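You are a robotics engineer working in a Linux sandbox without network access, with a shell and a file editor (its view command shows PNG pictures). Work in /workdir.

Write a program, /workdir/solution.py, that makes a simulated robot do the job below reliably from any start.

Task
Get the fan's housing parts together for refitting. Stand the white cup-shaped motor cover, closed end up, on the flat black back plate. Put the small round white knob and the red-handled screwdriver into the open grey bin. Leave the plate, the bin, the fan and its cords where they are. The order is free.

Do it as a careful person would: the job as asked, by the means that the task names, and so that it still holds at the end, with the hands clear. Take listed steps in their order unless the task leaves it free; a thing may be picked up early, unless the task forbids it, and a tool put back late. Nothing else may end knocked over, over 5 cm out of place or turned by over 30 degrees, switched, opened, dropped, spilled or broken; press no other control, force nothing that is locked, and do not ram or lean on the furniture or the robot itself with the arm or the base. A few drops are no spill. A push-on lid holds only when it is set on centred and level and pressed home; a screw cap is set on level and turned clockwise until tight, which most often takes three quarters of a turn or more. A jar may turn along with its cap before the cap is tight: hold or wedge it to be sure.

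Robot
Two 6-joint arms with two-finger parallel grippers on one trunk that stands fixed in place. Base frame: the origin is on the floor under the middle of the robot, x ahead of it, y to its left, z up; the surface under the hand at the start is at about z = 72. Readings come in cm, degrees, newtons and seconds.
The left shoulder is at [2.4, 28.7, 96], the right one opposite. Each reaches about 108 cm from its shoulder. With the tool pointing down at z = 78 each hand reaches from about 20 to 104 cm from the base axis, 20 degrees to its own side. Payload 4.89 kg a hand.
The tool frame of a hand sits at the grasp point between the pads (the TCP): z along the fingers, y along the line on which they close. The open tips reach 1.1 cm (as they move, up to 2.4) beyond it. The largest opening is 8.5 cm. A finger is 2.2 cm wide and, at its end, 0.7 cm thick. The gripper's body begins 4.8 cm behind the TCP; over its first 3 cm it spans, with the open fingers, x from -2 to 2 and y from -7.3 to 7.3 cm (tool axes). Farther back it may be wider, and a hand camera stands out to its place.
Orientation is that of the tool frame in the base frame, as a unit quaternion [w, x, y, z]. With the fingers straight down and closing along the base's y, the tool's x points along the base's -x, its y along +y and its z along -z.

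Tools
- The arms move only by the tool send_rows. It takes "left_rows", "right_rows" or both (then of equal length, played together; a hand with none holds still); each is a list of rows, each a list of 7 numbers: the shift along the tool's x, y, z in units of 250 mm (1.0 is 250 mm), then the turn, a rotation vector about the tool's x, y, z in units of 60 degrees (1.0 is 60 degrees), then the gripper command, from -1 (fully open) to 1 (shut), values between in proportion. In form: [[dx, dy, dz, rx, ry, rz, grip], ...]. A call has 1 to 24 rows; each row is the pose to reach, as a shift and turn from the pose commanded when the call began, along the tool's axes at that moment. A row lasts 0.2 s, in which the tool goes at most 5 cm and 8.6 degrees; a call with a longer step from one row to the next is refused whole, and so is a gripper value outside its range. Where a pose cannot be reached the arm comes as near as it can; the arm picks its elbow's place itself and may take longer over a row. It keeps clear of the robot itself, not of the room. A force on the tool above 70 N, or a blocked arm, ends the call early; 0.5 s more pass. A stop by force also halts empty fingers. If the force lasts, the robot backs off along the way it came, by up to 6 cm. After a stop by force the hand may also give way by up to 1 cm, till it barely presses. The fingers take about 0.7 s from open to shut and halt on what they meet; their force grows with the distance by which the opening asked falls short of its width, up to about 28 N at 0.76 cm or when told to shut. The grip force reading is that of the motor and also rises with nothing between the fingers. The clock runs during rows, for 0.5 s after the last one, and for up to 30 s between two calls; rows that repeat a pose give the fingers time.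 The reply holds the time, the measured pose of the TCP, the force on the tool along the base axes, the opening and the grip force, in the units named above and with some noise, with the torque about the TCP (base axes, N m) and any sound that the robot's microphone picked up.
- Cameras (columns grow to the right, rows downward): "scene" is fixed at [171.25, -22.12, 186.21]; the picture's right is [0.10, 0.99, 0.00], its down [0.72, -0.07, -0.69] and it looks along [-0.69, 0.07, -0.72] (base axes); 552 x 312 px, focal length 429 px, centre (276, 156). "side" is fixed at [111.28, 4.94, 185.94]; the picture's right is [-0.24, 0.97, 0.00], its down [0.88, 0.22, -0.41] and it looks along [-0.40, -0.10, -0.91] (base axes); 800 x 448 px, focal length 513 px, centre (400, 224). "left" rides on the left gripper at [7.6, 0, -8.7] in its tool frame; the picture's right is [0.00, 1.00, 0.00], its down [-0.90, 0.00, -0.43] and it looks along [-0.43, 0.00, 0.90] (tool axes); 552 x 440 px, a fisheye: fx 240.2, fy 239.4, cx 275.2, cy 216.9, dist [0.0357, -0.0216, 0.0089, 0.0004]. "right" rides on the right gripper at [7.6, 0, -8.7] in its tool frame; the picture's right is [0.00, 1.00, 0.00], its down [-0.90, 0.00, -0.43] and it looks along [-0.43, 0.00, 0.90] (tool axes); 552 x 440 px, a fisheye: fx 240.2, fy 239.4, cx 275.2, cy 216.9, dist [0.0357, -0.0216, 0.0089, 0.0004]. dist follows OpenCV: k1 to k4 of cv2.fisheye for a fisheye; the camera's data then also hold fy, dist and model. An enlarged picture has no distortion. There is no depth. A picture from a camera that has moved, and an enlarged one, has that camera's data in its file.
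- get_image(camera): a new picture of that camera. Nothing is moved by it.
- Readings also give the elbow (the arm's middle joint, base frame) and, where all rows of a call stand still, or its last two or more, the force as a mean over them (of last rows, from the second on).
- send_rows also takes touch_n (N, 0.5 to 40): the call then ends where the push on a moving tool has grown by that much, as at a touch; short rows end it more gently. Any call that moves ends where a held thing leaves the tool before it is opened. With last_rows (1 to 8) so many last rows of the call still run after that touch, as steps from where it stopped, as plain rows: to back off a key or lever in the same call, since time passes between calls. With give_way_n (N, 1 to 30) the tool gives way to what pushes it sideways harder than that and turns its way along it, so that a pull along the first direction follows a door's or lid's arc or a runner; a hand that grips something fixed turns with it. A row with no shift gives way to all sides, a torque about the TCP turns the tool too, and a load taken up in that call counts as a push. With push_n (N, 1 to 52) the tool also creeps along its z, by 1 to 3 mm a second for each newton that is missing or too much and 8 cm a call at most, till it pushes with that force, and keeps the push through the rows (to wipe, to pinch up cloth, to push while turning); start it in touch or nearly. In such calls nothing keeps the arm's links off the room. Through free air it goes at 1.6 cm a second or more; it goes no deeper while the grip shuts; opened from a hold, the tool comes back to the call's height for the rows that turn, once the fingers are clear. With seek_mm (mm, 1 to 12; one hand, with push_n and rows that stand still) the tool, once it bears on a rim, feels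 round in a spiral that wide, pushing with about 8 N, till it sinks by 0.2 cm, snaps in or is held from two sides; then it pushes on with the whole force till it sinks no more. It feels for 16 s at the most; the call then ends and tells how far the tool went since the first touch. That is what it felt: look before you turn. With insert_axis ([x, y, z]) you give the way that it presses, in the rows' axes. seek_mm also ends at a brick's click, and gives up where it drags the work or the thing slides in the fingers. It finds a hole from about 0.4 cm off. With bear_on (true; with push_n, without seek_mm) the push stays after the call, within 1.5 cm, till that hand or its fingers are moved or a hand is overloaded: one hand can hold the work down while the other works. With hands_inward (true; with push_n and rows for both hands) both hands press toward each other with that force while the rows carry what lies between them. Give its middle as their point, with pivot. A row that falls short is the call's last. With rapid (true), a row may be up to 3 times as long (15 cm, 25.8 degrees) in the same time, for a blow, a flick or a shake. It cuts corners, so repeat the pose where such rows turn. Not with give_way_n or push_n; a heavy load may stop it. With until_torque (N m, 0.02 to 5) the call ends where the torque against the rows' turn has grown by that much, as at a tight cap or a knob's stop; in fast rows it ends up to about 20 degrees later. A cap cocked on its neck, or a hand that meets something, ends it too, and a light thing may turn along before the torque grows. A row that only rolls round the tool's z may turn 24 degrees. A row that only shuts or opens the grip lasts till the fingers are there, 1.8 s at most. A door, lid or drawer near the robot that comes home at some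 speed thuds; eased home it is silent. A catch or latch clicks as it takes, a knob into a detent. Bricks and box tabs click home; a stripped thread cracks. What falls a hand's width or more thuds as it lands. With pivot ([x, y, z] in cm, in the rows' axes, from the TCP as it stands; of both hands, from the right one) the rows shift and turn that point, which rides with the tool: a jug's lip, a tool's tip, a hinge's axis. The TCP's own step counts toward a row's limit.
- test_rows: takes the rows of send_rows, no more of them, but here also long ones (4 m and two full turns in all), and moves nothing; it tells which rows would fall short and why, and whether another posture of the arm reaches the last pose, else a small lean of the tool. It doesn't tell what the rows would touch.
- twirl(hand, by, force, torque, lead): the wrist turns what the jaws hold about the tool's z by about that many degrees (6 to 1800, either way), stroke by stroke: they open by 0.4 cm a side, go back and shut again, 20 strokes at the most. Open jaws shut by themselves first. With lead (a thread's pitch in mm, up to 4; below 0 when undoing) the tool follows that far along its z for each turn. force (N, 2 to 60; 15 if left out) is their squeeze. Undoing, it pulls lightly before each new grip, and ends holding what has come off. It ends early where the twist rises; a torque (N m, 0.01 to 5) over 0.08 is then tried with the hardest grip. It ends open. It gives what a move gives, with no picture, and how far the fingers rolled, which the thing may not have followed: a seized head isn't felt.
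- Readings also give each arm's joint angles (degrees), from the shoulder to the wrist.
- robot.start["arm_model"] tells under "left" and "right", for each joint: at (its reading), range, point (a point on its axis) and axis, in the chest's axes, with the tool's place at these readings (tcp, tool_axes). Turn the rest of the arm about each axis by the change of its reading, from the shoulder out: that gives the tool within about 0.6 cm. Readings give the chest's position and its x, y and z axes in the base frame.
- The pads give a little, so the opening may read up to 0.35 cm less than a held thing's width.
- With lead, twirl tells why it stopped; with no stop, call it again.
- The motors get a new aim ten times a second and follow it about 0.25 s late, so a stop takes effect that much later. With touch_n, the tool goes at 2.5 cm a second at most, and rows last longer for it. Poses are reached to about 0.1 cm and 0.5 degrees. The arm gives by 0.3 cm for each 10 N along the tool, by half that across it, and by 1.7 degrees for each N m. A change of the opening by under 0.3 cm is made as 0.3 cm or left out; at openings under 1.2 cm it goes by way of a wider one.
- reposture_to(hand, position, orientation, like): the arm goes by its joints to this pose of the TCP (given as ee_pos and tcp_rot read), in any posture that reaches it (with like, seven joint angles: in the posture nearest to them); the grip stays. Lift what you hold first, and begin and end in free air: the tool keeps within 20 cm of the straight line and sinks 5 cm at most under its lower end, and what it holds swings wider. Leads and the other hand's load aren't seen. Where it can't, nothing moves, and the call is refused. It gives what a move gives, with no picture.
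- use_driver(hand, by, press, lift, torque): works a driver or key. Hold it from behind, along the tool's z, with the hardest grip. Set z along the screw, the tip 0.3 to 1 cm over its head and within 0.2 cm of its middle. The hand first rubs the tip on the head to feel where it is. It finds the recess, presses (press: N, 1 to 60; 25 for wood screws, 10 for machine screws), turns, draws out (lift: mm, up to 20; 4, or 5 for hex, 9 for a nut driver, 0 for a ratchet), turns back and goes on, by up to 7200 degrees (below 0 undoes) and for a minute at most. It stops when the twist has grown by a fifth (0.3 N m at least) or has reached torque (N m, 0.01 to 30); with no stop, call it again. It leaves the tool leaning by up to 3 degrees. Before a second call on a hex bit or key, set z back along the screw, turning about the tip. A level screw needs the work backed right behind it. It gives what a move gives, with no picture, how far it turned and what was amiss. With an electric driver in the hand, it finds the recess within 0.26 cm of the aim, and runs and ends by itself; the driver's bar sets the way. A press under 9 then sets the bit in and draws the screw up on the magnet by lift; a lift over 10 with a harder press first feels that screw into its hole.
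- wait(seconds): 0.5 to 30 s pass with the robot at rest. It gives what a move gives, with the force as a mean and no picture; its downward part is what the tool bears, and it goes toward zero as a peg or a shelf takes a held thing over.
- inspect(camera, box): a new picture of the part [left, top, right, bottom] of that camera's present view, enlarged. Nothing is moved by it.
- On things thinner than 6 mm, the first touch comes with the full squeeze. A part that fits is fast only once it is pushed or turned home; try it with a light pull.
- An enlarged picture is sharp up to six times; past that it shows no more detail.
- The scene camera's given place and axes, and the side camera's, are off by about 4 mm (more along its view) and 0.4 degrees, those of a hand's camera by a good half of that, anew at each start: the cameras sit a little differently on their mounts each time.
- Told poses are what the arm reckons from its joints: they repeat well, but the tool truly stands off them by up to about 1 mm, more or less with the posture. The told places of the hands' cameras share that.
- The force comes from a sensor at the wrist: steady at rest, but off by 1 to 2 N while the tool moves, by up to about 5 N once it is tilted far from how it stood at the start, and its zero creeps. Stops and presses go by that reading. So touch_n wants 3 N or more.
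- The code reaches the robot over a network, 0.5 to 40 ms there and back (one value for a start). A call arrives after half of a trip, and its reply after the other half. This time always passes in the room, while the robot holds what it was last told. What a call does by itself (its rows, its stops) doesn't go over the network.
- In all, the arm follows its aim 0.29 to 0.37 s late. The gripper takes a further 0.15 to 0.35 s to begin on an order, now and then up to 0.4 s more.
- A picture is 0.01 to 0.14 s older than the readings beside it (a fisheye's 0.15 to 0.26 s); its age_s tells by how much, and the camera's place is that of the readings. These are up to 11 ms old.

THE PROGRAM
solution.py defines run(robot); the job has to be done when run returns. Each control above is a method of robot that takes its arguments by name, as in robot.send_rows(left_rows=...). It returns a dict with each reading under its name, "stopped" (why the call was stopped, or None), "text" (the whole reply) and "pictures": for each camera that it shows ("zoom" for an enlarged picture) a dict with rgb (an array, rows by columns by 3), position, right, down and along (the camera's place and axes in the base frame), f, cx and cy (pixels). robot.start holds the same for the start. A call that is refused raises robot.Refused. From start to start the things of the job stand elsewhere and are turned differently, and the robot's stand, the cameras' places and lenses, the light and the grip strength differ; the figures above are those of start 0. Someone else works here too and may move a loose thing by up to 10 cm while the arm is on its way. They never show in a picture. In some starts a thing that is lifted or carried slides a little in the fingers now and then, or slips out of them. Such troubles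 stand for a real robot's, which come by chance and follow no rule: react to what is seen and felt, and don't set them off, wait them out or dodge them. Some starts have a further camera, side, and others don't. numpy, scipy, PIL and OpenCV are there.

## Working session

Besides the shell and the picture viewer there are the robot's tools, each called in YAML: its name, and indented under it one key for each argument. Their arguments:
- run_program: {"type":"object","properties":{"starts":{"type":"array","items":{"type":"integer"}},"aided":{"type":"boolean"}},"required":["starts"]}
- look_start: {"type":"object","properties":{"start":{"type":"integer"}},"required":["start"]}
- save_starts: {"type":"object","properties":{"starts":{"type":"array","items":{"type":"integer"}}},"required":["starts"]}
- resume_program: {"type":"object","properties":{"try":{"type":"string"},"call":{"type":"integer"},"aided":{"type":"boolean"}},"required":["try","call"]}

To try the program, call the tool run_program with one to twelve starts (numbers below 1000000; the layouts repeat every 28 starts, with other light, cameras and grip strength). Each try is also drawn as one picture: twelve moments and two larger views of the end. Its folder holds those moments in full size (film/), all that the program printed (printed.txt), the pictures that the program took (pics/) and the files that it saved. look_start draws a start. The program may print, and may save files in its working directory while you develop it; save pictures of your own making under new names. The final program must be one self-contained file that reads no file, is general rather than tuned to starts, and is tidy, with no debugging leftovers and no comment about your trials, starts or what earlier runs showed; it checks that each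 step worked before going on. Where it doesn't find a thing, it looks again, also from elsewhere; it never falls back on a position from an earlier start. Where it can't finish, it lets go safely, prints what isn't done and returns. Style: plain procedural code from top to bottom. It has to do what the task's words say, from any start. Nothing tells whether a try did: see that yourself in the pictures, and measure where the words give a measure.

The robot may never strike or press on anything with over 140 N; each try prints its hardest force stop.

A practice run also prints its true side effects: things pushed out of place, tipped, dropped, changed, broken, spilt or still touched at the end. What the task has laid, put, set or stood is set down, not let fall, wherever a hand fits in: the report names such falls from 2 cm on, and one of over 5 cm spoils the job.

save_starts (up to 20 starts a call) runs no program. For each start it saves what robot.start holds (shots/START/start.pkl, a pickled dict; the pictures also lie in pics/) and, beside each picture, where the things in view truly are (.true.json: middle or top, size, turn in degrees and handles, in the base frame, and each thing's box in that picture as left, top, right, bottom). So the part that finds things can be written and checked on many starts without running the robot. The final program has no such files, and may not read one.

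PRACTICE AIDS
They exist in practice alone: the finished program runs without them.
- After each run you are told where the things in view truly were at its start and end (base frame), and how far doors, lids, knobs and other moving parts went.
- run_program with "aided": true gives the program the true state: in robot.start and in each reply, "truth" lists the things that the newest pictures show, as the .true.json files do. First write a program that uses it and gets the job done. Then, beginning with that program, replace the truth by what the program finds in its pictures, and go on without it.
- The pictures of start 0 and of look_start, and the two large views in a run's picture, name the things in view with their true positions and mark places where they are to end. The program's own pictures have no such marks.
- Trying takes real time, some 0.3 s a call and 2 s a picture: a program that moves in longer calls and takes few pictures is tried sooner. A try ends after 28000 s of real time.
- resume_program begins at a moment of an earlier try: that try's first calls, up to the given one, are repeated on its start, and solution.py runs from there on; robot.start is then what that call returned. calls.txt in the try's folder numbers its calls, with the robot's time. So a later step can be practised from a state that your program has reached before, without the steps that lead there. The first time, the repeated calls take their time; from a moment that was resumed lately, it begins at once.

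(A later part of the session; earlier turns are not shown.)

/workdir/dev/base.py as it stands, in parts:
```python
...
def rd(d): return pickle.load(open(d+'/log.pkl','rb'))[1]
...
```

```bash
cd /workdir; cat src/c_move.py; cat src/d_bin.py
```

```text
# ---------------------------------------------------------------- moving
# The rig is a dict with the robot, its last readings, the openings asked and the cameras' shifts.

def stance(azimuth, lean):
    """Tool axes with the camera toward the azimuth and the wrist leaning that way."""
    return turn(UP, azimuth + 180.0) @ turn([0, 1, 0], -lean) @ FINGERS_DOWN


def tool(rig, hand):
    w, x, y, z = rig["readings"][hand + "_tcp_rot"]
    return np.array(rig["readings"][hand + "_ee_pos"], float), Rotation.from_quat([x, y, z, w]).as_matrix()


def opening(rig, hand):
    return rig["readings"][hand + "_gripper_width"]


def force(rig, hand):
    return np.array(rig["readings"][hand + "_contact_force"], float)


def play(rig, paths, touch=None):
    """Send each hand along its list of (shift, turn) in the base frame; tells whether a touch ended that."""
    call = {} if touch is None else {"touch_n": touch}
    for hand, path in paths.items():
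        axes = tool(rig, hand)[1]
        grip = 1.0 - 2.0 * rig["asked"][hand] / FULL_OPENING
        call[hand + "_rows"] = [[*map(float, shift @ axes / 25.0), *map(float, rotation @ axes / 60.0), grip]
                                for shift, rotation in path]
    rig["readings"] = rig["robot"].send_rows(**call)
    stopped = rig["readings"]["stopped"]
    if stopped and not (touch and "as much as was asked" in stopped):
        raise RuntimeError(stopped)
    return bool(stopped)


def tilt_and_spin(axes):
    """Tool axes as a tilt vector and a spin, counted from the middle of the wrist's range."""
    pivot = np.cross(-UP, axes[:, 2])
    tilt = normalised(pivot) * math.degrees(math.atan2(np.linalg.norm(pivot), -axes[2, 2]))
    return np.r_[tilt, bearing(-(turn(tilt, -1.0) @ axes)[:, 0])]


def move(rig, goals, step=4.0, touch=None):
    """Take hands straight toward their (place, axes); tells whether they got there."""
    while True:
        ways = {}
        for hand, (place, axes) in goals.items():
            here, now = tool(rig, hand)
            ways[hand] = place - here, now, tilt_and_spin(now), tilt_and_spin(axes) - tilt_and_spin(now)
        count = math.ceil(max(max(np.linalg.norm(shift) / step, (np.linalg.norm(change[:3]) + abs(change[3])) / 8.0, 1)
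                              for shift, _, _, change in ways.values()))
        paths = {hand: [] for hand in goals}
        for share in np.minimum(np.arange(1, min(count + 1, 20) + 1) / count, 1.0):
            for hand, (shift, now, begin, change) in ways.items():
                angles = begin + share * change
                rotation = turn(angles[:3], 1.0) @ turn(UP, angles[3]) @ FINGERS_DOWN @ now.T
                paths[hand].append((share * shift, Rotation.from_matrix(rotation).as_rotvec(degrees=True)))
        if play(rig, paths, touch):
            return False
        for hand, path in paths.items():
            if np.linalg.norm(tool(rig, hand)[0] - goals[hand][0] + ways[hand][0] - path[-1][0]) > 1.0:
                return False
        if count <= 20:
            return True


def arrive(rig, goals, step=4.0, touch=None):
    if not move(rig, goals, step, touch):
        raise RuntimeError(rig["readings"]["stopped"] or "a hand fell short of its goal")


def nudge(rig, shifts, step=1.0, touch=None):
    """Shift hands from where they were last told to be, which keeps a squeeze between them."""
    count = int(np.clip(math.ceil(max(map(np.linalg.norm, shifts.values())) / step), 1, 22))
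    shares = np.minimum(np.arange(1, count + 3) / count, 1.0)
    return play(rig, {hand: [(share * shift, np.zeros(3)) for share in shares] for hand, shift in shifts.items()}, touch)


def set_opening(rig, hand, width):
    rig["asked"][hand] = width
    nudge(rig, {hand: np.zeros(3)})


def rise(rig, hand, z):
    """Draw a hand back along its fingers up to that height."""
    place, axes = tool(rig, hand)
    if place[2] < z - 0.5:
        move(rig, {hand: (place + (z - place[2]) * axes[:, 2] / axes[2, 2], axes)}, step=2.5)


def park(rig, hand):
    rise(rig, hand, CLEAR_HEIGHT)
    if np.linalg.norm(tool(rig, hand)[0] - PARKED[hand]) > 1.0:
        move(rig, {hand: (np.array(PARKED[hand]), FINGERS_DOWN)})


# ---------------------------------------------------------------- looking

def look(rig, hand):
    place, axes = tool(rig, hand)
    picture = dict(rig["robot"].get_image(camera=hand)["pictures"][hand])
    picture["position"] = picture["position"] + axes @ rig["camera shift"][hand]
    return make_view(picture, place, axes, opening(rig, hand))


def past(view, cover):
    """The view without the part that the cover hides, if its pose is known."""
    if cover is not None:
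        ring = cover[:3] + 5.9 * heading(np.arange(0.0, 360.0, 20.0))
        pixels = np.stack(project(view, np.vstack([ring, ring + COVER_HEIGHT * UP])), -1)
        cv2.fillConvexPoly(view["free"], cv2.convexHull(pixels.astype(np.int32)), 0.0)
    return dict(view, edges={})


def sight(shape, views, near, span=12.0):
    """The shape's pose if the views show it near that place, else None."""
    pose, score = search(shape, views, near, span)
    return pose if score >= shape["least"] else None


def find(rig, hand, shape, cover=None):
    """Search the table from one lookout after another, until a picture leaves no doubt."""
    fits = []
    for x, y, z, lean in LOOKOUTS[hand]:
        move(rig, {hand: (np.array([x, y, z]), stance(180.0, lean))})
        fits.append(search(shape, [past(look(rig, hand), cover)], (x + 18.0, y), 38.0))
        if fits[-1][1] > shape["least"] + 0.1:
            break
    pose, score = max(fits, key=lambda fit: fit[1])
    if score < shape["least"]:
        raise RuntimeError(f"the {shape['name']} is nowhere in sight")
    return pose


def hover_over(rig, shape, pose, goals, height):
    """Go to goals(pose, height), clear above everything, and see that the thing is still there."""
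    hands = goals(pose, height)
    move(rig, hands, step=3.0)
    pose, expected = sight(shape, [look(rig, hand) for hand in hands], pose), pose
    if pose is None or apart(pose, expected) > 2.5:
        raise RuntimeError(f"the {shape['name']} is not where it was")
    return pose


def come_down(rig, shape, pose, goals, height):
    """Go down to goals(pose, 0), with a close look at that height on the way."""
    for _ in range(4):
        hands = goals(pose, height)
        arrive(rig, hands, step=1.0, touch=TOUCH + 1.0)
        expected = pose
        pose, score = search(shape, [look(rig, hand) for hand in hands], expected, 8.0)
        if score < 0.7 * shape["least"] or apart(pose, expected) > 2.5:
            break
        if apart(pose, expected) < 0.6:
            arrive(rig, goals(pose, 1.0), step=1.0, touch=TOUCH)
            move(rig, goals(pose, 0.0), step=0.5, touch=TOUCH)
            return pose
    raise RuntimeError(f"the {shape['name']} is not where it was")


def frame_of(pose):
    """The origin and axes of a thing's own frame."""
    return pose[:3], turn(UP, pose[3]) @ turn([1, 0, 0], pose[4])


# ---------------------------------------------------------------- the screwdriver and the knob

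def view_bin(rig, box):
    """The bin's pose and two views into it; box is where it was seen last, if anywhere."""
    for _ in range(4):
        if box is None:
            box = find(rig, "right", BIN)
        views = []
        for ahead, z, lean in ((8.0, 99.0, -12.0), (-8.0, 101.0, 0.0)):
            move(rig, {"right": (at_height(box[:3] + ahead * heading(box[3]), z), stance(box[3] + 180.0, lean))})
            views.append(look(rig, "right"))
        box, expected = sight(BIN, views, box), box
        if box is not None and apart(box, expected) < 1.5:
            return box, views
    raise RuntimeError("the bin is not where it was")


def recheck_bin(rig, box):
    """The bin's pose as seen past the load, which changes only if another place clearly fits better."""
    shape = dict(BIN, colour="free", steps=[1, 1, 0, 5, 0], rests=rests(0.3, box[3] + np.arange(-12, 13, 6), box[4]))
    views = [look(rig, "right")]
    pose, score = search(shape, views, box, 11.0)
    moved = pose is not None and apart(pose, box) > 1.5 and score > refine(shape, views, box, 0.15)[1] + 0.1
    return pose if moved else box


def lies_in_bin(shape, views, box):
    pose, score = search(dict(shape, **shape["in bin"]), views, box, BIN_HALF_LENGTH, box[2] + BIN_FLOOR)
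    return score >= 0.35 and not off_bin(pose, box).any()


def off_bin(pose, box):
    """The level way from the nearest point of the bin to a thing, which is zero inside."""
    axes = turn(UP, box[3])
    offset = at_height(pose - box, 0.0) @ axes
    half = np.array([BIN_HALF_LENGTH, BIN_HALF_WIDTH, 0.0])
    return axes @ (offset - np.clip(offset, -half, half))


def screwdriver_grasp(pose, back):
    """The right hand on the handle, drawn back along the fingers; it leans more to reach further."""
    lean = np.interp(apart(pose, ARM_FOOT["right"]), [97.5, 106.0], [SCREWDRIVER_LEAN, 42.0])
    axes = stance(pose[3] + 180.0, lean)
    return {"right": (pose[:3] - (1.0 + back) * axes[:, 2], axes)}


def knob_grasp(pose, above, box, facing=None):
    """The right hand round the knob: camera and wrist away from the bin, the jaws across a tipped knob's slope."""
    away = off_bin(pose, box)
    freedom = np.interp(np.linalg.norm(away), [6.0, 13.0], [0.0, 1.0])
    azimuth = bearing(away) % 360.0
    azimuth += freedom * wrap((90.0 if facing is None else facing) - azimuth)
    height = 3.2 if pose[2] > TABLE + 2.5 else 2.0
    axes = stance(np.clip(azimuth % 360.0, 35.0, 325.0), np.interp(np.linalg.norm(away), [4.0, 8.0], [12.0, 2.0]))
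    return {"right": (at_height(pose, TABLE + height + above), axes)}


def check_hold(rig, shape):
    if not shape["widths"][0] < opening(rig, "right") < shape["widths"][1]:
        raise RuntimeError(f"the {shape['name']} is not in the fingers")


def pick_up(rig, shape, pose, box):
    rig["asked"]["right"] = shape["approach"]
    grasp = screwdriver_grasp if shape is SCREWDRIVER else partial(knob_grasp, box=box)
    pose = hover_over(rig, shape, pose, grasp, 17.0)
    if shape is KNOB and pose[4]:
        grasp = partial(grasp, facing=pose[3] - 90.0)
        pose = hover_over(rig, shape, pose, grasp, 17.0)
    rig["way out"] = grasp(pose, 17.0)
    pose = come_down(rig, shape, pose, grasp, 7.0)
    set_opening(rig, "right", shape["shut"])
    check_hold(rig, shape)
    rig["taken from"] = partial(grasp, pose)
    arrive(rig, grasp(pose, 4.0), step=1.0)
    arrive(rig, grasp(pose, shape["lift"]), step=2.5)
    rig["way out"] = None
    check_hold(rig, shape)


def way_into_bin(shape, box):
    """The screwdriver goes in slantwise, past the ledge on the back wall, and the knob beside it."""
    origin, axes = frame_of(box)
    floor = origin + BIN_FLOOR * axes[:, 2]
    if shape is SCREWDRIVER:
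        slant = axes @ turn(UP, -19.0)
        tool_axes = slant @ stance(180.0, SCREWDRIVER_LEAN)
        place = floor + axes @ [10.4, -5.9, 1.55] - 15.9 * slant[:, 0] - tool_axes[:, 2]
        way = [(-1.4, 0, 20.0), (-1.4, 0, 8.0), (0, 0, 6.0), (0, 0, 1.0), (0, 0, -1.0)]
    else:
        tool_axes = axes @ turn([0, 1, 0], -10.0) @ stance(90.0, 0.0)
        place = floor + axes @ [-1.5, 3.0, 3.2]
        way = [(0, 0, 15.0), (0, 0, 1.0), (0, 0, -1.3)]
    return [{"right": (place + axes @ offset, tool_axes)} for offset in way]


def set_in_bin(rig, shape, box):
    for _ in range(3):
        goals = way_into_bin(shape, box)
        arrive(rig, goals[0], step=3.0)
        check_hold(rig, shape)
        box, expected = recheck_bin(rig, box), box
        if box is expected:
            break
    else:
        raise RuntimeError("the bin is not where it was")
    rig["way out"] = goals[0]
    for goal in goals[1:]:
        if not move(rig, goal, step=0.4 if goal is goals[-1] else 1.5, touch=TOUCH):
            break
    if tool(rig, "right")[0][2] > goals[-2]["right"][0][2] + 0.8:
        raise RuntimeError(f"the {shape['name']} met something on its way into the bin")
    check_hold(rig, shape)
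    let_go(rig)


def let_go(rig):
    rig["taken from"] = None
    set_opening(rig, "right", min(FULL_OPENING, opening(rig, "right") + 1.3))


def back_out(rig):
    """Bring the right hand out into the open, empty: what it still holds goes back where it was."""
    holding = rig["taken from"] is not None and opening(rig, "right") > rig["asked"]["right"] + 0.5
    if not holding and rig["asked"]["right"] < 4.0:
        let_go(rig)
    way_out, rig["way out"] = rig["way out"], None
    if way_out is not None:
        move(rig, way_out, step=2.0)
    if holding:
        rise(rig, "right", 103.0)
        arrive(rig, rig["taken from"](28.0), step=3.0)
        move(rig, rig["taken from"](-0.3), step=1.0, touch=2 * TOUCH)
        let_go(rig)
    rig["taken from"] = None
    rise(rig, "right", CLEAR_HEIGHT)
    rig["asked"]["right"] = FULL_OPENING


def bring_to_bin(rig, shape):
    set_down = False
    for attempt in range(ATTEMPTS + 1):
        try:
            back_out(rig)
            park(rig, "left")
            rig["bin"], views = view_bin(rig, rig["bin"])
            if lies_in_bin(shape, views, rig["bin"]) and set_down:
                return True
            pose = find(rig, "right", shape)
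            if not off_bin(pose, rig["bin"]).any():
                return True
            if attempt < ATTEMPTS:
                set_down = False
                pick_up(rig, shape, pose, rig["bin"])
                set_in_bin(rig, shape, rig["bin"])
                set_down = True
        except rig["troubles"] as trouble:
            print(f"{shape['name']}: {trouble}")
    return False
```

```bash
cd /workdir; cat src/e_cover.py; cat dev/hooks.py; cat dev/sum.py
```

```text
# ---------------------------------------------------------------- the cover

def gap_to_plate(place, plate):
    """The room between the foot of a cover standing at that place and the plate."""
    shares = np.linspace(0.0, 1.0, 15)
    middles = plate[:2] - shares[:, None] * PLATE_LENGTH * heading(plate[3])[:2]
    radii = PLATE_WIDE + shares * (PLATE_NARROW - PLATE_WIDE)
    return float(np.min(np.linalg.norm(middles - place[:2], axis=1) - radii)) - COVER_FOOT


def beside(cover, azimuth, distance, above=0.0):
    return cover[:3] + distance * heading(azimuth) + (HOLD_HEIGHT + above) * UP


def view_plate(rig, plate, cover):
    """The poses of the plate and of the cover, as seen from above the plate's narrow end."""
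    for _ in range(4):
        if plate is None:
            plate = find(rig, "left", PLATE, cover)
        move(rig, {"left": (at_height(plate[:3] - 13.0 * heading(plate[3]) + [3.0, 0, 0], 104.0), FINGERS_DOWN)})
        view = look(rig, "left")
        closer = sight(COVER, [view], cover, 2.0)
        cover = cover if closer is None else closer
        plate, expected = sight(PLATE, [past(view, cover)], plate), plate
        if plate is not None and apart(plate, expected) < 1.5:
            return plate, cover
    raise RuntimeError("the plate is not where it was")


def view_mattress(rig, cover):
    """The corner of the mattress that stands beyond the cover, as seen from the free space above the cover."""
    move(rig, {"left": (at_height(cover[:2] - [0.0, 2.0], 104.0), stance(180.0, 25.0))})
    corner = sight(MATTRESS, [past(look(rig, "left"), cover)], cover + 12.0, 28.0)
    if corner is None:
        corner = find(rig, "left", MATTRESS, cover)
    return corner[:2] - MATTRESS_BULGE


def room_left(goal, corner):
    """How far the left hand, its camera, its wrist and the end of its forearm keep from the mattress."""
    place, axes = goal["left"]
    wrist = place - 24.2 * axes[:, 2]
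    reach = bearing(wrist - ARM_FOOT["left"]) + math.degrees(math.asin(13.3 / apart(wrist, ARM_FOOT["left"])))
    points = np.vstack([place + HAND_HULL @ axes.T, wrist + 4.0 * heading(np.arange(0.0, 360.0, 20.0)),
                        wrist + patch([-6.0], [6.0, 12.0, 18.0], 0.0) @ turn(UP, reach).T])
    outside = corner - points[:, :2]
    return float(np.min(np.linalg.norm(np.maximum(outside, 0.0), axis=1) + np.minimum(outside.max(1), 0.0)))


def astride(cover, above):
    """Both hands with their open fingers against opposite sides of the cover."""
    return {"left": (beside(cover, HOLD_AZIMUTH, 5.4, above), stance(HOLD_AZIMUTH, 12.0)),
            "right": (beside(cover, HOLD_AZIMUTH + 180.0, 6.0, above), stance(HOLD_AZIMUTH + 180.0, 35.0))}


def behind(cover, above, azimuth, distance=5.6):
    """The open left hand as a fork against the cover; it leans over the cover to spare the wall."""
    return {"left": (beside(cover, azimuth, distance, above), stance(azimuth + 180.0, 15.0))}


def plan_slide(cover, plate, corner):
    """The fork's azimuth and the shift that bring the cover near the plate, or None if it can be lifted as it stands."""
    def fork_cost(way, azimuth):
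        room = min(room_left(behind(cover[:3] + travel * way, 0.0, azimuth), corner) for travel in (0.0, 4.0, 8.0))
        return 30.0 * max(0.0, 2.5 - room) + abs(bearing(way) % 360.0 - 165.0 - azimuth) / 15.0

    def lift_cost(place, margin):
        cramped = max(0.0, 2.0 + margin - room_left(astride(place, 0.0), corner))
        out_of_reach = max(0.0, apart(place, ARM_FOOT["right"]) + margin - 104.0)
        return apart(place, plate) + 0.5 * apart(place, cover) + 30.0 * (cramped + out_of_reach)

    nearest_x, furthest_x = min(cover[0] - 0.1, plate[0], corner[0] - 12.0), max(cover[0] + 4.0, plate[0])
    least_gap = min(3.5, gap_to_plate(cover, plate))
    best, plan = lift_cost(cover, 0.0) - 2.0, None
    for course in range(190, 291, 5):
        way = heading(course)
        fork, azimuth = min((fork_cost(way, azimuth), azimuth) for azimuth in range(course - 225, course - 134, 15))
        for travel in range(1, 60):
            place = cover[:3] + travel * way
            if gap_to_plate(place, plate) < least_gap or not nearest_x < place[0] < furthest_x:
                break
            if (cost := fork + lift_cost(place, 1.5)) < best:
                best, plan = cost, (azimuth, travel * way)
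    return plan


def slide_cover(rig, cover, azimuth, shift):
    goals = partial(behind, azimuth=azimuth)
    move(rig, goals(cover[:3] + 6.0 * normalised(shift), 16.0))
    arrive(rig, goals(cover, 16.0), step=1.0, touch=TOUCH + 2.0)
    cover = come_down(rig, COVER, hover_over(rig, COVER, cover, goals, 16.0), goals, 8.0)
    arrive(rig, goals(cover, 0.0, distance=4.3), step=0.5, touch=TOUCH + 1.0)
    arrive(rig, goals(cover[:3] + shift, 0.0, distance=4.3), step=0.8, touch=TOUCH + 1.0)
    move(rig, goals(cover[:3] + shift, 0.0, distance=5.8), step=0.7)


def squeeze(rig, idle):
    """How hard the hands press on the cover between them."""
    return (force(rig, "left") - idle["left"] - force(rig, "right") + idle["right"]) @ heading(HOLD_AZIMUTH) / 2


def close_in(rig, idle, room):
    """Bring the hands together by at most room each, until they squeeze firmly."""
    while (missing := SQUEEZE - squeeze(rig, idle)) > 2.0:
        step = min(0.25, missing / 30.0)
        room -= step
        if room < 0:
            raise RuntimeError("the cover is not between the hands")
        nudge(rig, {"left": -step * heading(HOLD_AZIMUTH), "right": step * heading(HOLD_AZIMUTH)})


def carry_cover(rig, cover, plate):
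    """Lift the cover between the open fingers of both hands and stand it on the plate's wide end."""
    move(rig, {"left": astride(cover, 16.0)["left"]})
    cover = come_down(rig, COVER, hover_over(rig, COVER, cover, astride, 16.0), astride, 8.0)
    nudge(rig, {"left": np.zeros(3), "right": np.zeros(3)})
    idle = {hand: force(rig, hand) for hand in HANDS}
    rig["between hands"] = True
    close_in(rig, idle, 2.2)
    lift = TABLE + 2.2 - cover[2]
    nudge(rig, {hand: lift * UP for hand in HANDS}, step=0.5)
    way = at_height(plate - cover, 0.0)
    legs = math.ceil(np.linalg.norm(way) / 6.0)
    for _ in range(legs):
        close_in(rig, idle, 0.25)
        nudge(rig, {hand: way / legs for hand in HANDS})
    close_in(rig, idle, 0.25)


def release_cover(rig):
    """Lower the cover until it stands, part the hands and raise them."""
    if rig["between hands"]:
        rig["between hands"] = False
        weight = sum(force(rig, hand)[2] for hand in HANDS)
        while sum(force(rig, hand)[2] for hand in HANDS) < weight + 2.5 and tool(rig, "left")[0][2] > TABLE + HOLD_HEIGHT - 0.3:
            nudge(rig, {hand: -0.2 * UP for hand in HANDS})
        nudge(rig, {"left": 2.0 * heading(HOLD_AZIMUTH), "right": -2.0 * heading(HOLD_AZIMUTH)}, step=0.3)
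    low = {hand: tool(rig, hand) for hand in HANDS if tool(rig, hand)[0][2] < CLEAR_HEIGHT - 0.5}
    if low:
        move(rig, {hand: (at_height(place, CLEAR_HEIGHT + 2.0), axes) for hand, (place, axes) in low.items()}, step=2.0)


def bring_to_plate(rig):
    plate = corner = None
    for attempt in range(ATTEMPTS + 3):
        try:
            release_cover(rig)
            park(rig, "right")
            plate, cover = view_plate(rig, plate, find(rig, "left", COVER))
            if apart(cover, plate) < 1.2:
                return True
            if attempt == ATTEMPTS + 2:
                break
            if corner is None:
                corner = view_mattress(rig, cover)
            plan = plan_slide(cover, plate, corner)
            if plan is None:
                carry_cover(rig, cover, plate)
            else:
                slide_cover(rig, cover, *plan)
        except rig["troubles"] as trouble:
            print(f"motor cover: {trouble}")
    return False


# ---------------------------------------------------------------- the job

def run(robot):
    rig = {"robot": robot, "readings": robot.start, "troubles": (RuntimeError, robot.Refused),
           "asked": dict.fromkeys(HANDS, FULL_OPENING), "camera shift": {},
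           "bin": None, "taken from": None, "way out": None, "between hands": False}
    for hand in HANDS:
        rig["camera shift"][hand] = camera_shift(robot.start["pictures"][hand], *tool(rig, hand))
    undone = [shape["name"] for shape in (SCREWDRIVER, KNOB) if not bring_to_bin(rig, shape)]
    if not bring_to_plate(rig):
        undone.append(COVER["name"])
    try:
        for hand in HANDS:
            park(rig, hand)
    except rig["troubles"] as trouble:
        print(f"parking the hands: {trouble}")
    print("Not done: " + ", ".join(undone) if undone else "Done.")


# ================= DEV HOOKS
import pickle as _pk, time as _tm
np.set_printoptions(precision=2, suppress=True, linewidth=200)
_LOG = []; _T = {}; _R = {}
_play, _look, _search, _run = play, look, search, run
def _f(v, n=1): return '[' + ' '.join(f'{x:.{n}f}' for x in v) + ']'
def play(rig, paths, touch=None):
    import sys
    who = [sys._getframe(i).f_code.co_name for i in (1, 2, 3)]
    try: return _play(rig, paths, touch)
    finally:
        r = rig['readings']
        _LOG.append(('move', who, {k: v for k, v in r.items() if k not in ('pictures', 'truth', 'text')}, dict(_T)))
        _R['f'].write(f"{r['time']:.1f} {who[2]}/{who[1]} " + ' '.join(f"{h[0].upper()}{_f(r[h+'_ee_pos'])} F{_f(r[h+'_contact_force'])} w{r[h+'_gripper_width']}" for h in paths) + f" {(r['stopped'] or '')[:160]}\n"); _R['f'].flush()
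def look(rig, hand):
    robot = rig['robot']; got = {}
    class P:
        def get_image(self, camera):
            got['r'] = robot.get_image(camera=camera); return got['r']
    v = _look(dict(rig, robot=P()), hand)
    _T.update({t['name']: t for t in got['r'].get('truth', [])})
    v['n'] = len(_LOG)
    if rig['taken from'] is not None:
        _p, _a = tool(rig, hand)
        for _n in ('speed knob', 'cross-head screwdriver'):
            _t = _T.get(_n)
            if _t and np.linalg.norm(_t['centre'] - _p) < 12: _R['f'].write(f"      held#{len(_LOG)} {_n} in tool {_f((_t['centre'] - _p) @ _a, 2)} tilt {_t['tilt']}\n")
    _LOG.append(('look', hand, dict({k: x for k, x in v.items() if k in got['r']['pictures'][hand]}, tool=(*tool(rig, hand), opening(rig, hand))), dict(_T)))
    return v
def true_pose(shape,T):
    t = T.get({'knob': 'speed knob', 'bin': 'parts bin', 'screwdriver': 'cross-head screwdriver'}.get(shape['name'], shape['name']))
    if not t: return None
    c = np.array(t['centre']); yaw = t['yaw'] - 90; n = shape['name']
    if n == 'back plate': return np.r_[(c + 6.05 * heading(yaw))[:2], 72, yaw, 0]
    if n == 'screwdriver':
        return np.r_[(c - 5.0 * heading(yaw) * np.sin(np.radians(t['tilt'])))[:2], c[2] - 5.0 * np.cos(np.radians(t['tilt'])), yaw, 0]
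    if n == 'bin': return np.r_[c[0], c[1] + 6.25 * np.sin(np.radians(t['tilt'])), c[2] - 6.25, yaw + 180, t['tilt']]
    if n == 'knob':
        a = np.array(t['handles'][0]) - c; tl = np.radians(t['tilt']); b = bearing(a) if 3 < t['tilt'] < 177 else -90
        return np.r_[c + 0.9 * (np.sin(tl) * heading(b) + np.cos(tl) * UP), b + 90, t['tilt'] % 180]
    return np.r_[c[:2], t['foot_top_z'][0], 0, t['tilt']]
def _true(shape): return true_pose(shape,_T)
def search(shape, views, *a, **k):
    t0 = _tm.time(); p, s = _search(shape, views, *a, **k); q = _true(shape)
    e = '' if p is None or q is None else ' err ' + _f([*(p - q)[:3], wrap((p - q)[3]), (p - q)[4]], 2)
    _LOG.append(('fit', shape['name'], [v.get('n') for v in views], p, s, a, k, q))
    _R['f'].write(f"      see#{len(_LOG)-1} {shape['name']} {None if p is None else _f(p)} score {s:.2f}{e} {_tm.time()-t0:.1f}s\n"); _R['f'].flush()
    return p, s
def run(robot):
    _LOG.clear(); _T.clear(); _R['f'] = open('trace.txt', 'w')
    _T.update({t['name']: t for t in robot.start.get('truth', [])})
    try: _run(robot)
    finally: _pk.dump((robot.start['arm_model'], _LOG), open('log.pkl', 'wb'))
exec(open('/workdir/dev/base.py').read())
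import collections
S=collections.defaultdict(list)
for d in sorted(sum([glob.glob('/workdir/runs/'+a) for a in sys.argv[1:]],[])):
    if not os.path.exists(d+'/log.pkl'): continue
    L=rd(d); who=None; tag=d.split('/')[-1].replace('_start','/')
    for i,e in enumerate(L):
        if e[0]=='move':
            who=next(w for w in e[1] if w not in ('move','arrive','nudge'))
            st=e[2]['stopped']
            if st and not (who=='set_in_bin' and 'as much' in st and e[2]['right_ee_pos'][2]<77): print(tag,i,who,e[2]['right_ee_pos'],e[2]['left_ee_pos'],st[:110])
        if e[0]=='fit' and e[7] is not None:
            er=err(e[3],e[7]); dist=99 if er is None else np.hypot(*er[:2])
            S[e[1],who,len(e[2]),bool(dist<2.0)].append((e[4],dist,f'{tag}#{i}'))
for k in sorted(S,key=str):
    v=S[k]; lo=min(v); hi=max(v); w=max(v,key=lambda x:x[1])
    if k[3]: print(*k[:3],f'n={len(v)} score min {lo[0]:.2f} ({lo[2]}) med {np.median([x[0] for x in v]):.2f}; err med {np.median([x[1] for x in v]):.2f} max {w[1]:.2f} ({w[2]})')
    else: print('   FALSE',*k[:3],f'n={len(v)} max score {hi[0]:.2f} ({hi[2]})')
```

```bash
cd /workdir; ls runs | tail -30; d=$(ls -d runs/020*51); cat $d/printed.txt; grep -v "^ *see" $d/trace.txt | head -70; grep -H held runs/019*/trace.txt runs/020*/trace.txt runs/016*/trace.txt runs/015*/trace.txt | sed 's/runs.//; s/trace.txt: *//'
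```

```text
017_start21
017_start23
017_start25
017_start26
017_start3
017_start4
017_start9
018_start5
019_start10
019_start13
019_start15
019_start19
019_start2
019_start21
019_start23
019_start26
019_start27
019_start3
019_start4
019_start9
020_start10
020_start13
020_start21
020_start27
020_start3
020_start4
020_start51
020_start54
020_start7
020_start8
knob: stopped in row 4 (right hand): the held thing left the tool; the commanded pose is now the measured one
knob: the knob is nowhere in sight
knob: the knob is nowhere in sight
knob: the knob is nowhere in sight
knob: the knob is nowhere in sight
knob: the knob is nowhere in sight
Not done: knob
1.7 bring_to_bin/park L[48.0 30.0 112.0] F[0.2 0.3 0.4] w8.52 
2.9 view_bin/find R[52.0 -26.0 112.1] F[0.1 -0.3 0.6] w8.52 
7.8 bring_to_bin/view_bin R[65.4 -29.9 98.9] F[0.5 0.4 -0.1] w8.52 
9.7 bring_to_bin/view_bin R[49.4 -30.2 101.0] F[0.4 0.1 0.2] w8.52 
14.2 bring_to_bin/find R[52.0 -26.0 112.0] F[0.0 -0.2 -0.3] w8.52 
18.0 pick_up/hover_over R[77.7 -10.4 90.8] F[-0.5 0.0 -0.1] w5.2 
23.1 come_down/arrive R[80.3 -10.0 81.3] F[0.0 0.0 0.5] w5.24 
26.6 come_down/arrive R[81.8 -9.8 75.5] F[-0.2 0.2 0.9] w5.24 
27.8 pick_up/come_down R[82.2 -9.8 74.5] F[-0.2 0.4 0.1] w5.2 
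29.7 pick_up/set_opening R[82.1 -9.8 74.5] F[-0.2 -0.1 0.9] w3.12 
31.3 pick_up/arrive R[81.1 -9.7 78.3] F[0.3 0.3 -0.6] w3.12 
33.7 pick_up/arrive R[76.0 -10.1 95.7] F[-0.1 0.5 -1.2] w3.12 
37.1 set_in_bin/arrive R[51.1 -32.0 95.0] F[0.1 0.1 -0.6] w3.12 
      held#25 cross-head screwdriver in tool [-4.85 -0.00 2.65] tilt 94
43.3 bring_to_bin/set_in_bin R[51.2 -31.3 83.1] F[-0.2 -0.1 -0.6] w3.12 
45.0 bring_to_bin/set_in_bin R[52.5 -31.1 81.1] F[-0.2 -0.1 -0.9] w3.12 
47.9 bring_to_bin/set_in_bin R[52.5 -30.8 76.3] F[0.0 -0.2 -0.6] w3.12 
49.4 bring_to_bin/set_in_bin R[52.6 -30.7 75.3] F[0.2 0.3 0.0] w3.12 stopped in row 5 (right hand): the force on the tool changed by as much as was asked; the commanded pose now lies on the row's line, as far along as the tool go
51.0 let_go/set_opening R[52.6 -30.7 75.3] F[-0.2 0.2 0.1] w4.4 
53.9 bring_to_bin/back_out R[51.1 -32.1 95.1] F[0.1 0.4 0.0] w4.4 
55.9 bring_to_bin/view_bin R[65.4 -29.5 98.9] F[-0.1 -0.3 -0.1] w8.52 
57.8 bring_to_bin/view_bin R[49.4 -30.0 101.0] F[0.2 0.5 0.5] w8.52 
61.9 bring_to_bin/view_bin R[65.4 -29.7 99.0] F[0.5 -0.2 0.0] w8.52 
63.8 bring_to_bin/view_bin R[49.4 -29.9 101.0] F[0.6 0.3 0.7] w8.52 
68.6 bring_to_bin/find R[52.1 -25.9 112.0] F[0.2 0.4 0.3] w8.52 
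75.2 pick_up/hover_over R[47.0 -12.7 91.1] F[-0.1 -0.3 0.0] w8.52 
80.2 come_down/arrive R[47.0 -13.0 82.2] F[0.4 -0.3 0.6] w8.52 
83.8 come_down/arrive R[47.0 -13.0 76.2] F[0.1 -0.4 1.2] w8.52 
85.2 pick_up/come_down R[47.0 -13.0 75.2] F[0.1 0.4 0.5] w8.52 
87.0 pick_up/set_opening R[47.0 -13.0 75.2] F[-0.2 0.3 0.6] w6.16 
88.9 pick_up/arrive R[47.0 -13.0 79.2] F[0.5 0.0 -0.2] w6.16 
90.7 pick_up/arrive R[46.9 -13.0 91.2] F[-0.1 -0.2 0.3] w6.16 
91.8 set_in_bin/arrive R[51.9 -21.1 91.1] F[0.2 0.8 0.9] w3.32 stopped in row 4 (right hand): the held thing left the tool; the commanded pose is now the measured one
93.7 back_out/rise R[50.7 -21.3 103.0] F[0.5 0.3 -0.6] w2.56 
95.3 back_out/arrive R[47.0 -13.0 103.2] F[0.6 -0.2 0.2] w2.56 
103.8 bring_to_bin/back_out R[47.0 -13.0 83.7] F[0.0 0.6 0.0] w2.56 
108.1 bring_to_bin/back_out R[47.0 -13.0 74.9] F[0.3 -0.2 0.3] w2.52 
109.9 let_go/set_opening R[47.0 -13.0 74.9] F[-0.1 0.0 -0.1] w3.84 
112.4 back_out/rise R[46.9 -12.3 94.0] F[0.3 0.1 -0.2] w3.84 
115.8 bring_to_bin/view_bin R[65.5 -29.7 99.0] F[0.3 -0.1 0.1] w8.52 
117.7 bring_to_bin/view_bin R[49.5 -29.9 101.0] F[-0.3 0.5 -0.5] w8.52 
122.2 bring_to_bin/find R[52.0 -26.0 112.0] F[0.4 -0.1 -0.1] w8.52 
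127.3 bring_to_bin/find R[52.0 -40.0 110.1] F[0.0 0.3 -0.3] w8.52 
133.7 bring_to_bin/find R[50.2 -10.0 109.9] F[0.1 0.2 -0.1] w8.52 
139.3 bring_to_bin/find R[66.0 -24.1 108.0] F[-0.2 0.2 0.3] w8.52 
144.8 bring_to_bin/find R[62.0 -20.0 101.9] F[0.2 -0.1 0.3] w8.52 
148.2 bring_to_bin/view_bin R[65.5 -29.7 98.9] F[0.7 0.4 0.0] w8.52 
150.1 bring_to_bin/view_bin R[49.4 -30.0 101.0] F[0.3 0.6 0.4] w8.52 
154.6 bring_to_bin/find R[52.0 -25.9 112.1] F[-0.3 0.2 0.0] w8.52 
160.1 bring_to_bin/find R[51.9 -40.0 109.9] F[0.3 0.8 0.0] w8.52 
166.7 bring_to_bin/find R[50.0 -10.0 109.9] F[0.6 0.0 0.2] w8.52 
172.1 bring_to_bin/find R[66.1 -24.0 108.0] F[-0.2 0.3 0.1] w8.52 
177.8 bring_to_bin/find R[62.0 -20.0 102.0] F[0.6 0.2 -0.1] w8.52 
181.1 bring_to_bin/view_bin R[65.5 -29.7 99.0] F[-0.3 0.6 -0.2] w8.52 
183.0 bring_to_bin/view_bin R[49.5 -29.9 101.0] F[0.6 0.0 0.0] w8.52 
187.3 bring_to_bin/find R[52.1 -26.0 112.0] F[0.0 0.2 -0.6] w8.52 
192.6 bring_to_bin/find R[51.9 -40.1 110.0] F[-0.5 0.7 0.0] w8.52 
198.9 bring_to_bin/find R[49.9 -10.0 110.0] F[0.2 0.0 0.4] w8.52 
204.3 bring_to_bin/find R[66.1 -24.1 108.0] F[-1.0 0.2 -0.5] w8.52 
209.5 bring_to_bin/find R[62.0 -19.9 102.0] F[0.2 0.7 -0.1] w8.52 
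212.7 bring_to_bin/view_bin R[65.5 -29.8 98.9] F[-0.2 0.5 -0.5] w8.52 
214.6 bring_to_bin/view_bin R[49.4 -29.9 101.0] F[0.1 0.3 -0.5] w8.52 
219.3 bring_to_bin/find R[52.1 -25.9 112.0] F[0.0 0.7 0.0] w8.52 
224.4 bring_to_bin/find R[52.0 -40.1 110.0] F[0.3 0.9 0.3] w8.52 
230.7 bring_to_bin/find R[49.9 -9.9 110.0] F[-0.3 -0.1 -0.7] w8.52 
236.0 bring_to_bin/find R[66.2 -24.0 107.9] F[-0.3 0.4 -0.3] w8.52 
241.7 bring_to_bin/find R[62.0 -19.9 102.0] F[0.6 0.5 0.4] w8.52 
245.2 bring_to_bin/view_bin R[65.5 -29.7 99.0] F[0.1 0.5 0.2] w8.52 
247.1 bring_to_bin/view_bin R[49.4 -29.8 101.0] F[-0.2 0.7 0.4] w8.52 
251.2 bring_to_bin/find R[52.0 -26.0 112.0] F[0.2 0.4 0.0] w8.52 
020_start10/held#25 cross-head screwdriver in tool [-4.66 0.02 2.74] tilt 94
020_start10/held#60 speed knob in tool [-0.03 0.08 0.20] tilt 15
020_start13/held#28 cross-head screwdriver in tool [-4.70 -0.05 2.67] tilt 94
020_start13/held#80 speed knob in tool [0.01 0.01 0.19] tilt 167
020_start21/held#25 cross-head screwdriver in tool [-4.77 -0.05 2.78] tilt 95
020_start21/held#60 speed knob in tool [0.06 0.02 1.40] tilt 13
020_start27/held#25 cross-head screwdriver in tool [-4.81 -0.03 2.74] tilt 94
020_start27/held#60 speed knob in tool [-0.05 0.06 1.30] tilt 15
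020_start3/held#25 cross-head screwdriver in tool [-4.46 0.08 2.71] tilt 94
020_start3/held#60 speed knob in tool [0.07 0.00 1.48] tilt 15
020_start4/held#25 cross-head screwdriver in tool [-4.69 0.00 2.69] tilt 94
020_start4/held#60 speed knob in tool [-0.18 -0.08 1.43] tilt 10
020_start51/held#25 cross-head screwdriver in tool [-4.85 -0.00 2.65] tilt 94
020_start51/91.8 set_in_bin/arrive R[51.9 -21.1 91.1] F[0.2 0.8 0.9] w3.32 stopped in row 4 (right hand): the held thing left the tool; the commanded pose is now the measured one
020_start54/held#25 cross-head screwdriver in tool [-4.77 0.04 2.68] tilt 94
020_start54/held#81 speed knob in tool [0.26 -0.02 0.24] tilt 170
020_start7/held#25 cross-head screwdriver in tool [-4.64 0.01 2.73] tilt 94
020_start7/held#60 speed knob in tool [0.07 -0.01 1.53] tilt 14
020_start8/held#25 cross-head screwdriver in tool [-4.68 -0.06 2.66] tilt 94
020_start8/held#60 speed knob in tool [-0.01 0.06 1.40] tilt 14
016_start46/held#25 cross-head screwdriver in tool [-4.46 0.02 3.31] tilt 97
016_start46/held#60 speed knob in tool [-0.02 -0.01 1.39] tilt 12
016_start49/held#25 cross-head screwdriver in tool [-4.64 -0.03 2.65] tilt 94
016_start49/held#60 speed knob in tool [0.05 0.02 1.26] tilt 14
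016_start50/held#25 cross-head screwdriver in tool [-4.50 -0.03 3.27] tilt 97
016_start50/held#60 speed knob in tool [0.11 0.02 1.31] tilt 13
016_start51/held#25 cross-head screwdriver in tool [-4.47 0.02 3.81] tilt 99
016_start51/held#60 speed knob in tool [0.01 0.04 1.46] tilt 10
016_start52/held#25 cross-head screwdriver in tool [-4.77 -0.06 2.69] tilt 94
016_start52/held#80 speed knob in tool [-0.03 0.05 0.08] tilt 171
016_start53/held#25 cross-head screwdriver in tool [-4.71 0.02 2.73] tilt 94
016_start53/held#60 speed knob in tool [-0.06 -0.04 1.38] tilt 13
016_start54/held#25 cross-head screwdriver in tool [-4.71 0.08 2.72] tilt 95
016_start54/held#81 speed knob in tool [0.23 0.03 0.30] tilt 169
016_start55/held#25 cross-head screwdriver in tool [-4.40 -0.05 3.63] tilt 98
016_start55/held#60 speed knob in tool [0.00 -0.04 1.49] tilt 14
015_start41/held#22 cross-head screwdriver in tool [-4.51 0.05 2.64] tilt 94
015_start41/held#53 speed knob in tool [-0.15 -0.05 1.53] tilt 11
015_start42/held#22 cross-head screwdriver in tool [-4.65 -0.02 2.68] tilt 94
015_start42/held#53 speed knob in tool [-0.18 -0.07 0.22] tilt 12
015_start43/held#22 cross-head screwdriver in tool [-4.66 0.02 2.63] tilt 94
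015_start43/held#53 speed knob in tool [0.09 0.08 1.31] tilt 14
015_start44/held#22 cross-head screwdriver in tool [-4.87 0.00 2.67] tilt 94
015_start44/held#67 speed knob in tool [0.08 -0.05 0.32] tilt 162
015_start45/held#22 cross-head screwdriver in tool [-4.94 -0.04 2.70] tilt 93
015_start45/held#53 speed knob in tool [-0.00 0.13 1.36] tilt 15
015_start46/held#22 cross-head screwdriver in tool [-4.68 0.04 2.68] tilt 94
015_start46/held#53 speed knob in tool [0.02 -0.04 1.41] tilt 13
015_start47/held#22 cross-head screwdriver in tool [-4.77 0.03 2.79] tilt 94
015_start47/held#53 speed knob in tool [-0.09 -0.10 1.43] tilt 13
015_start48/held#22 cross-head screwdriver in tool [-4.64 0.01 2.70] tilt 94
015_start48/held#53 speed knob in tool [-0.07 -0.08 1.35] tilt 9
```

```bash
cd /workdir; cat dev/base.py; grep -h "see.*knob" runs/020_start10/trace.txt runs/015_start42/trace.txt; echo; grep -h "see.*knob" runs/020_start13/trace.txt runs/020_start54/trace.txt; cat dev/fits.py
```

```text
import pickle,glob,time,sys,json,os
for _f in sorted(glob.glob('/workdir/src/[a-z]_*.py')): exec(open(_f).read())
exec(open('/workdir/dev/truth.py').read())
np.set_printoptions(precision=2,suppress=True,linewidth=200)
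SH={s['name']:s for s in (KNOB,COVER,PLATE,SCREWDRIVER,BIN)}
def rd(d): return pickle.load(open(d+'/log.pkl','rb'))[1]
def VV(L,n): c=L[n][2]; return make_view(c,*c['tool'])
def F(v,n=1): return 'None' if v is None else '['+' '.join(f'{x:.{n}f}' for x in v)+']'
def err(p,q):
    if p is None or q is None: return None
    e=p-q; e[3]=wrap(e[3]); return e
def draw(view,shape,pose,im=None,col=(0,255,0)):
    if im is None:
        im=view['rgb'][...,::-1].copy(); im[view['free']==0]=im[view['free']==0]//2+np.array([60,0,0],np.uint8)
    if pose is None: return im
    u,v=project(view,silhouette(shape,pose[None],view['position'])[0][0])
    for a,b in zip(u,v): cv2.circle(im,(int(round(a)),int(round(b))),1,col,-1)
    return im
def sheet(ims,cols,size=400,f='/workdir/dev/t.png'):
    o=[]
    for im in ims:
        k=size/im.shape[1]; o.append(cv2.resize(im,None,fx=k,fy=k,interpolation=cv2.INTER_AREA))
    H=max(i.shape[0] for i in o); o=[np.pad(i,((0,H-i.shape[0]),(0,size-i.shape[1]),(0,0))) for i in o]
    while len(o)%cols: o.append(o[0]*0)
    cv2.imwrite(f,np.vstack([np.hstack(o[i:i+cols]) for i in range(0,len(o),cols)]))
      see#44 knob [48.6 -44.5 73.2 -2.4 41.4] score 0.32 err [-4.11 -19.40 -1.36 -2.40 41.40] 1.2s
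      see#47 knob [53.1 -25.1 72.8 9.9 0.0] score 0.76 err [0.42 0.01 -1.75 9.90 0.00] 8.2s
      see#50 knob [52.8 -25.2 74.7 -2.4 0.0] score 0.64 err [0.05 -0.09 0.05 -2.40 0.00] 1.5s
      see#53 knob [52.7 -25.0 74.2 184.6 42.0] score 0.61 err [0.02 0.11 -0.40 -175.40 42.00] 0.9s
      see#72 knob [51.3 -37.6 75.5 -25.5 17.4] score 0.73 err [0.01 -0.16 -0.04 8.19 1.40] 5.1s
      see#40 knob [67.9 -25.4 72.8 -11.4 0.0] score 0.82 err [0.58 -0.18 -1.75 -11.40 0.00] 2.8s
      see#43 knob [67.2 -25.2 74.7 -4.6 0.0] score 0.63 err [-0.10 0.02 0.05 -4.65 0.00] 1.2s
      see#46 knob [67.3 -25.1 74.2 183.9 42.0] score 0.60 err [-0.05 0.15 -0.40 -176.15 42.00] 0.3s
      see#64 knob [77.4 -27.7 72.8 -3.6 0.0] score 0.40 err [10.77 7.78 -2.24 -167.65 -40.00] 3.5s
      see#67 knob [66.8 -35.7 74.2 172.7 42.0] score 0.49 err [0.19 -0.24 -0.89 8.60 2.00] 2.7s
      see#70 knob [52.0 -19.4 74.2 116.8 42.0] score 0.45 err [-14.66 16.03 -0.89 -47.20 2.00] 4.0s
      see#73 knob [120.2 -22.7 74.2 266.2 42.0] score 0.41 err [53.52 12.71 -0.89 102.20 2.00] 5.0s
      see#76 knob [61.6 -27.2 74.2 -8.7 42.0] score 0.44 err [-5.03 8.27 -0.89 -172.75 2.00] 2.5s

      see#47 knob [72.1 -42.9 72.2 -33.3 -9.0] score 0.28 err [4.25 -14.45 -2.39 -33.30 -9.00] 3.2s
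      see#50 knob [68.5 -28.8 72.8 2.1 0.0] score 0.74 err [0.70 -0.32 -1.75 2.10 0.00] 12.7s
      see#53 knob [67.7 -28.4 74.7 -2.1 0.0] score 0.58 err [-0.06 0.09 0.05 -2.10 0.00] 0.6s
      see#56 knob [61.4 -23.9 72.8 -10.7 0.0] score 0.62 err [-0.34 -0.14 -0.05 -10.65 0.00] 0.6s
      see#64 knob [72.3 -43.0 72.2 -21.7 -9.8] score 0.29 err [10.61 -19.24 -0.63 -21.75 -9.75] 1.9s
      see#67 knob [61.6 -24.0 72.8 0.0 0.0] score 0.81 err [-0.11 -0.20 0.05 0.00 0.00] 7.4s
      see#70 knob [61.6 -23.8 72.8 9.1 0.0] score 0.70 err [-0.10 0.05 0.05 9.15 0.00] 2.4s
      see#73 knob [61.7 -23.8 72.8 9.6 0.0] score 0.65 err [0.00 -0.01 0.05 9.60 0.00] 0.4s
      see#92 knob [71.0 -42.0 74.1 219.0 1.8] score 0.73 err [-0.16 -0.17 0.47 -141.00 -176.20] 1.8s
      see#44 knob [72.8 -28.5 68.0 153.8 35.5] score 0.29 err [4.22 -18.09 -6.61 153.80 35.55] 4.6s
      see#47 knob [69.4 -9.9 72.8 -8.5 0.0] score 0.81 err [0.78 0.45 -1.75 -8.55 0.00] 5.8s
      see#50 knob [68.5 -10.6 74.7 0.6 0.0] score 0.71 err [-0.10 -0.19 0.05 0.60 0.00] 2.4s
      see#53 knob [68.6 -10.6 74.7 0.9 0.0] score 0.69 err [-0.01 -0.15 0.05 0.90 0.00] 1.2s
      see#65 knob [75.0 -17.7 73.5 194.7 32.8] score 0.29 err [14.44 -10.76 0.69 -165.25 32.85] 1.6s
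      see#68 knob [60.5 -7.0 72.8 4.8 0.0] score 0.84 err [-0.14 -0.10 0.05 4.80 0.00] 6.4s
      see#71 knob [60.6 -7.0 72.8 -4.3 0.0] score 0.76 err [0.02 -0.15 0.05 -4.35 0.00] 0.6s
      see#74 knob [60.6 -7.1 72.8 -0.9 0.0] score 0.71 err [0.02 -0.21 0.05 -0.90 0.00] 0.9s
      see#93 knob [71.2 -27.0 74.1 105.5 -0.0] score 0.65 err [-0.15 -0.14 0.41 105.55 -177.00] 1.2s
# usage: fits.py rundir id id ...   draws logged fits
exec(open('/workdir/dev/base.py').read())
ims=[]
for a in sys.argv[1:]:
    if not a.isdigit(): L=rd(glob.glob('/workdir/runs/'+a)[0]); d=a; continue
    e=L[int(a)]
    if e[0]=='look': im=e[2]['rgb'][...,::-1].copy(); cv2.putText(im,f'{d} {a}',(3,14),0,0.5,(0,255,255),1); ims.append(im); continue
    for n in e[2]:
        v=VV(L,n); im=v['rgb'][...,::-1].copy()
        im=draw(v,SH[e[1]],e[7],im); im=draw(v,SH[e[1]],e[3],im,(0,0,255))
        cv2.putText(im,f'{d} {a} {e[1]} {e[4]:.2f}',(3,14),0,0.5,(0,255,255),1); ims.append(im)
sheet(ims,min(3,len(ims)),552)
```

```bash
cd /workdir; cat > dev/t15.py <<'E'
exec(open('/workdir/dev/base.py').read())
import collections
C=collections.Counter()
for d in sorted(glob.glob('/workdir/runs/01[3-9]*')+glob.glob('/workdir/runs/02*')):
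    if not os.path.exists(d+'/log.pkl'): continue
    try: L=rd(d)
    except Exception as e: continue
    who=None
    for i,e in enumerate(L):
        if e[0]=='move': who=next(w for w in e[1] if w not in ('move','arrive','nudge'))
        if e[0]=='fit' and e[1]=='knob' and who in('come_down','hover_over') and e[7] is not None and e[3] is not None:
            C[who,round(e[7][2]-72,1),round(e[3][2]-72,2)]+=1
for k in sorted(C): print(k,C[k])
E
python dev/t15.py
```

```text
('come_down', np.float64(0.8), np.float64(0.85)) 8
('come_down', np.float64(0.8), np.float64(2.65)) 1
('come_down', np.float64(0.9), np.float64(0.85)) 1
('come_down', np.float64(2.2), np.float64(2.2)) 1
('come_down', np.float64(2.6), np.float64(2.2)) 2
('come_down', np.float64(2.6), np.float64(2.65)) 26
('hover_over', np.float64(0.8), np.float64(0.85)) 6
('hover_over', np.float64(2.6), np.float64(2.65)) 32
```

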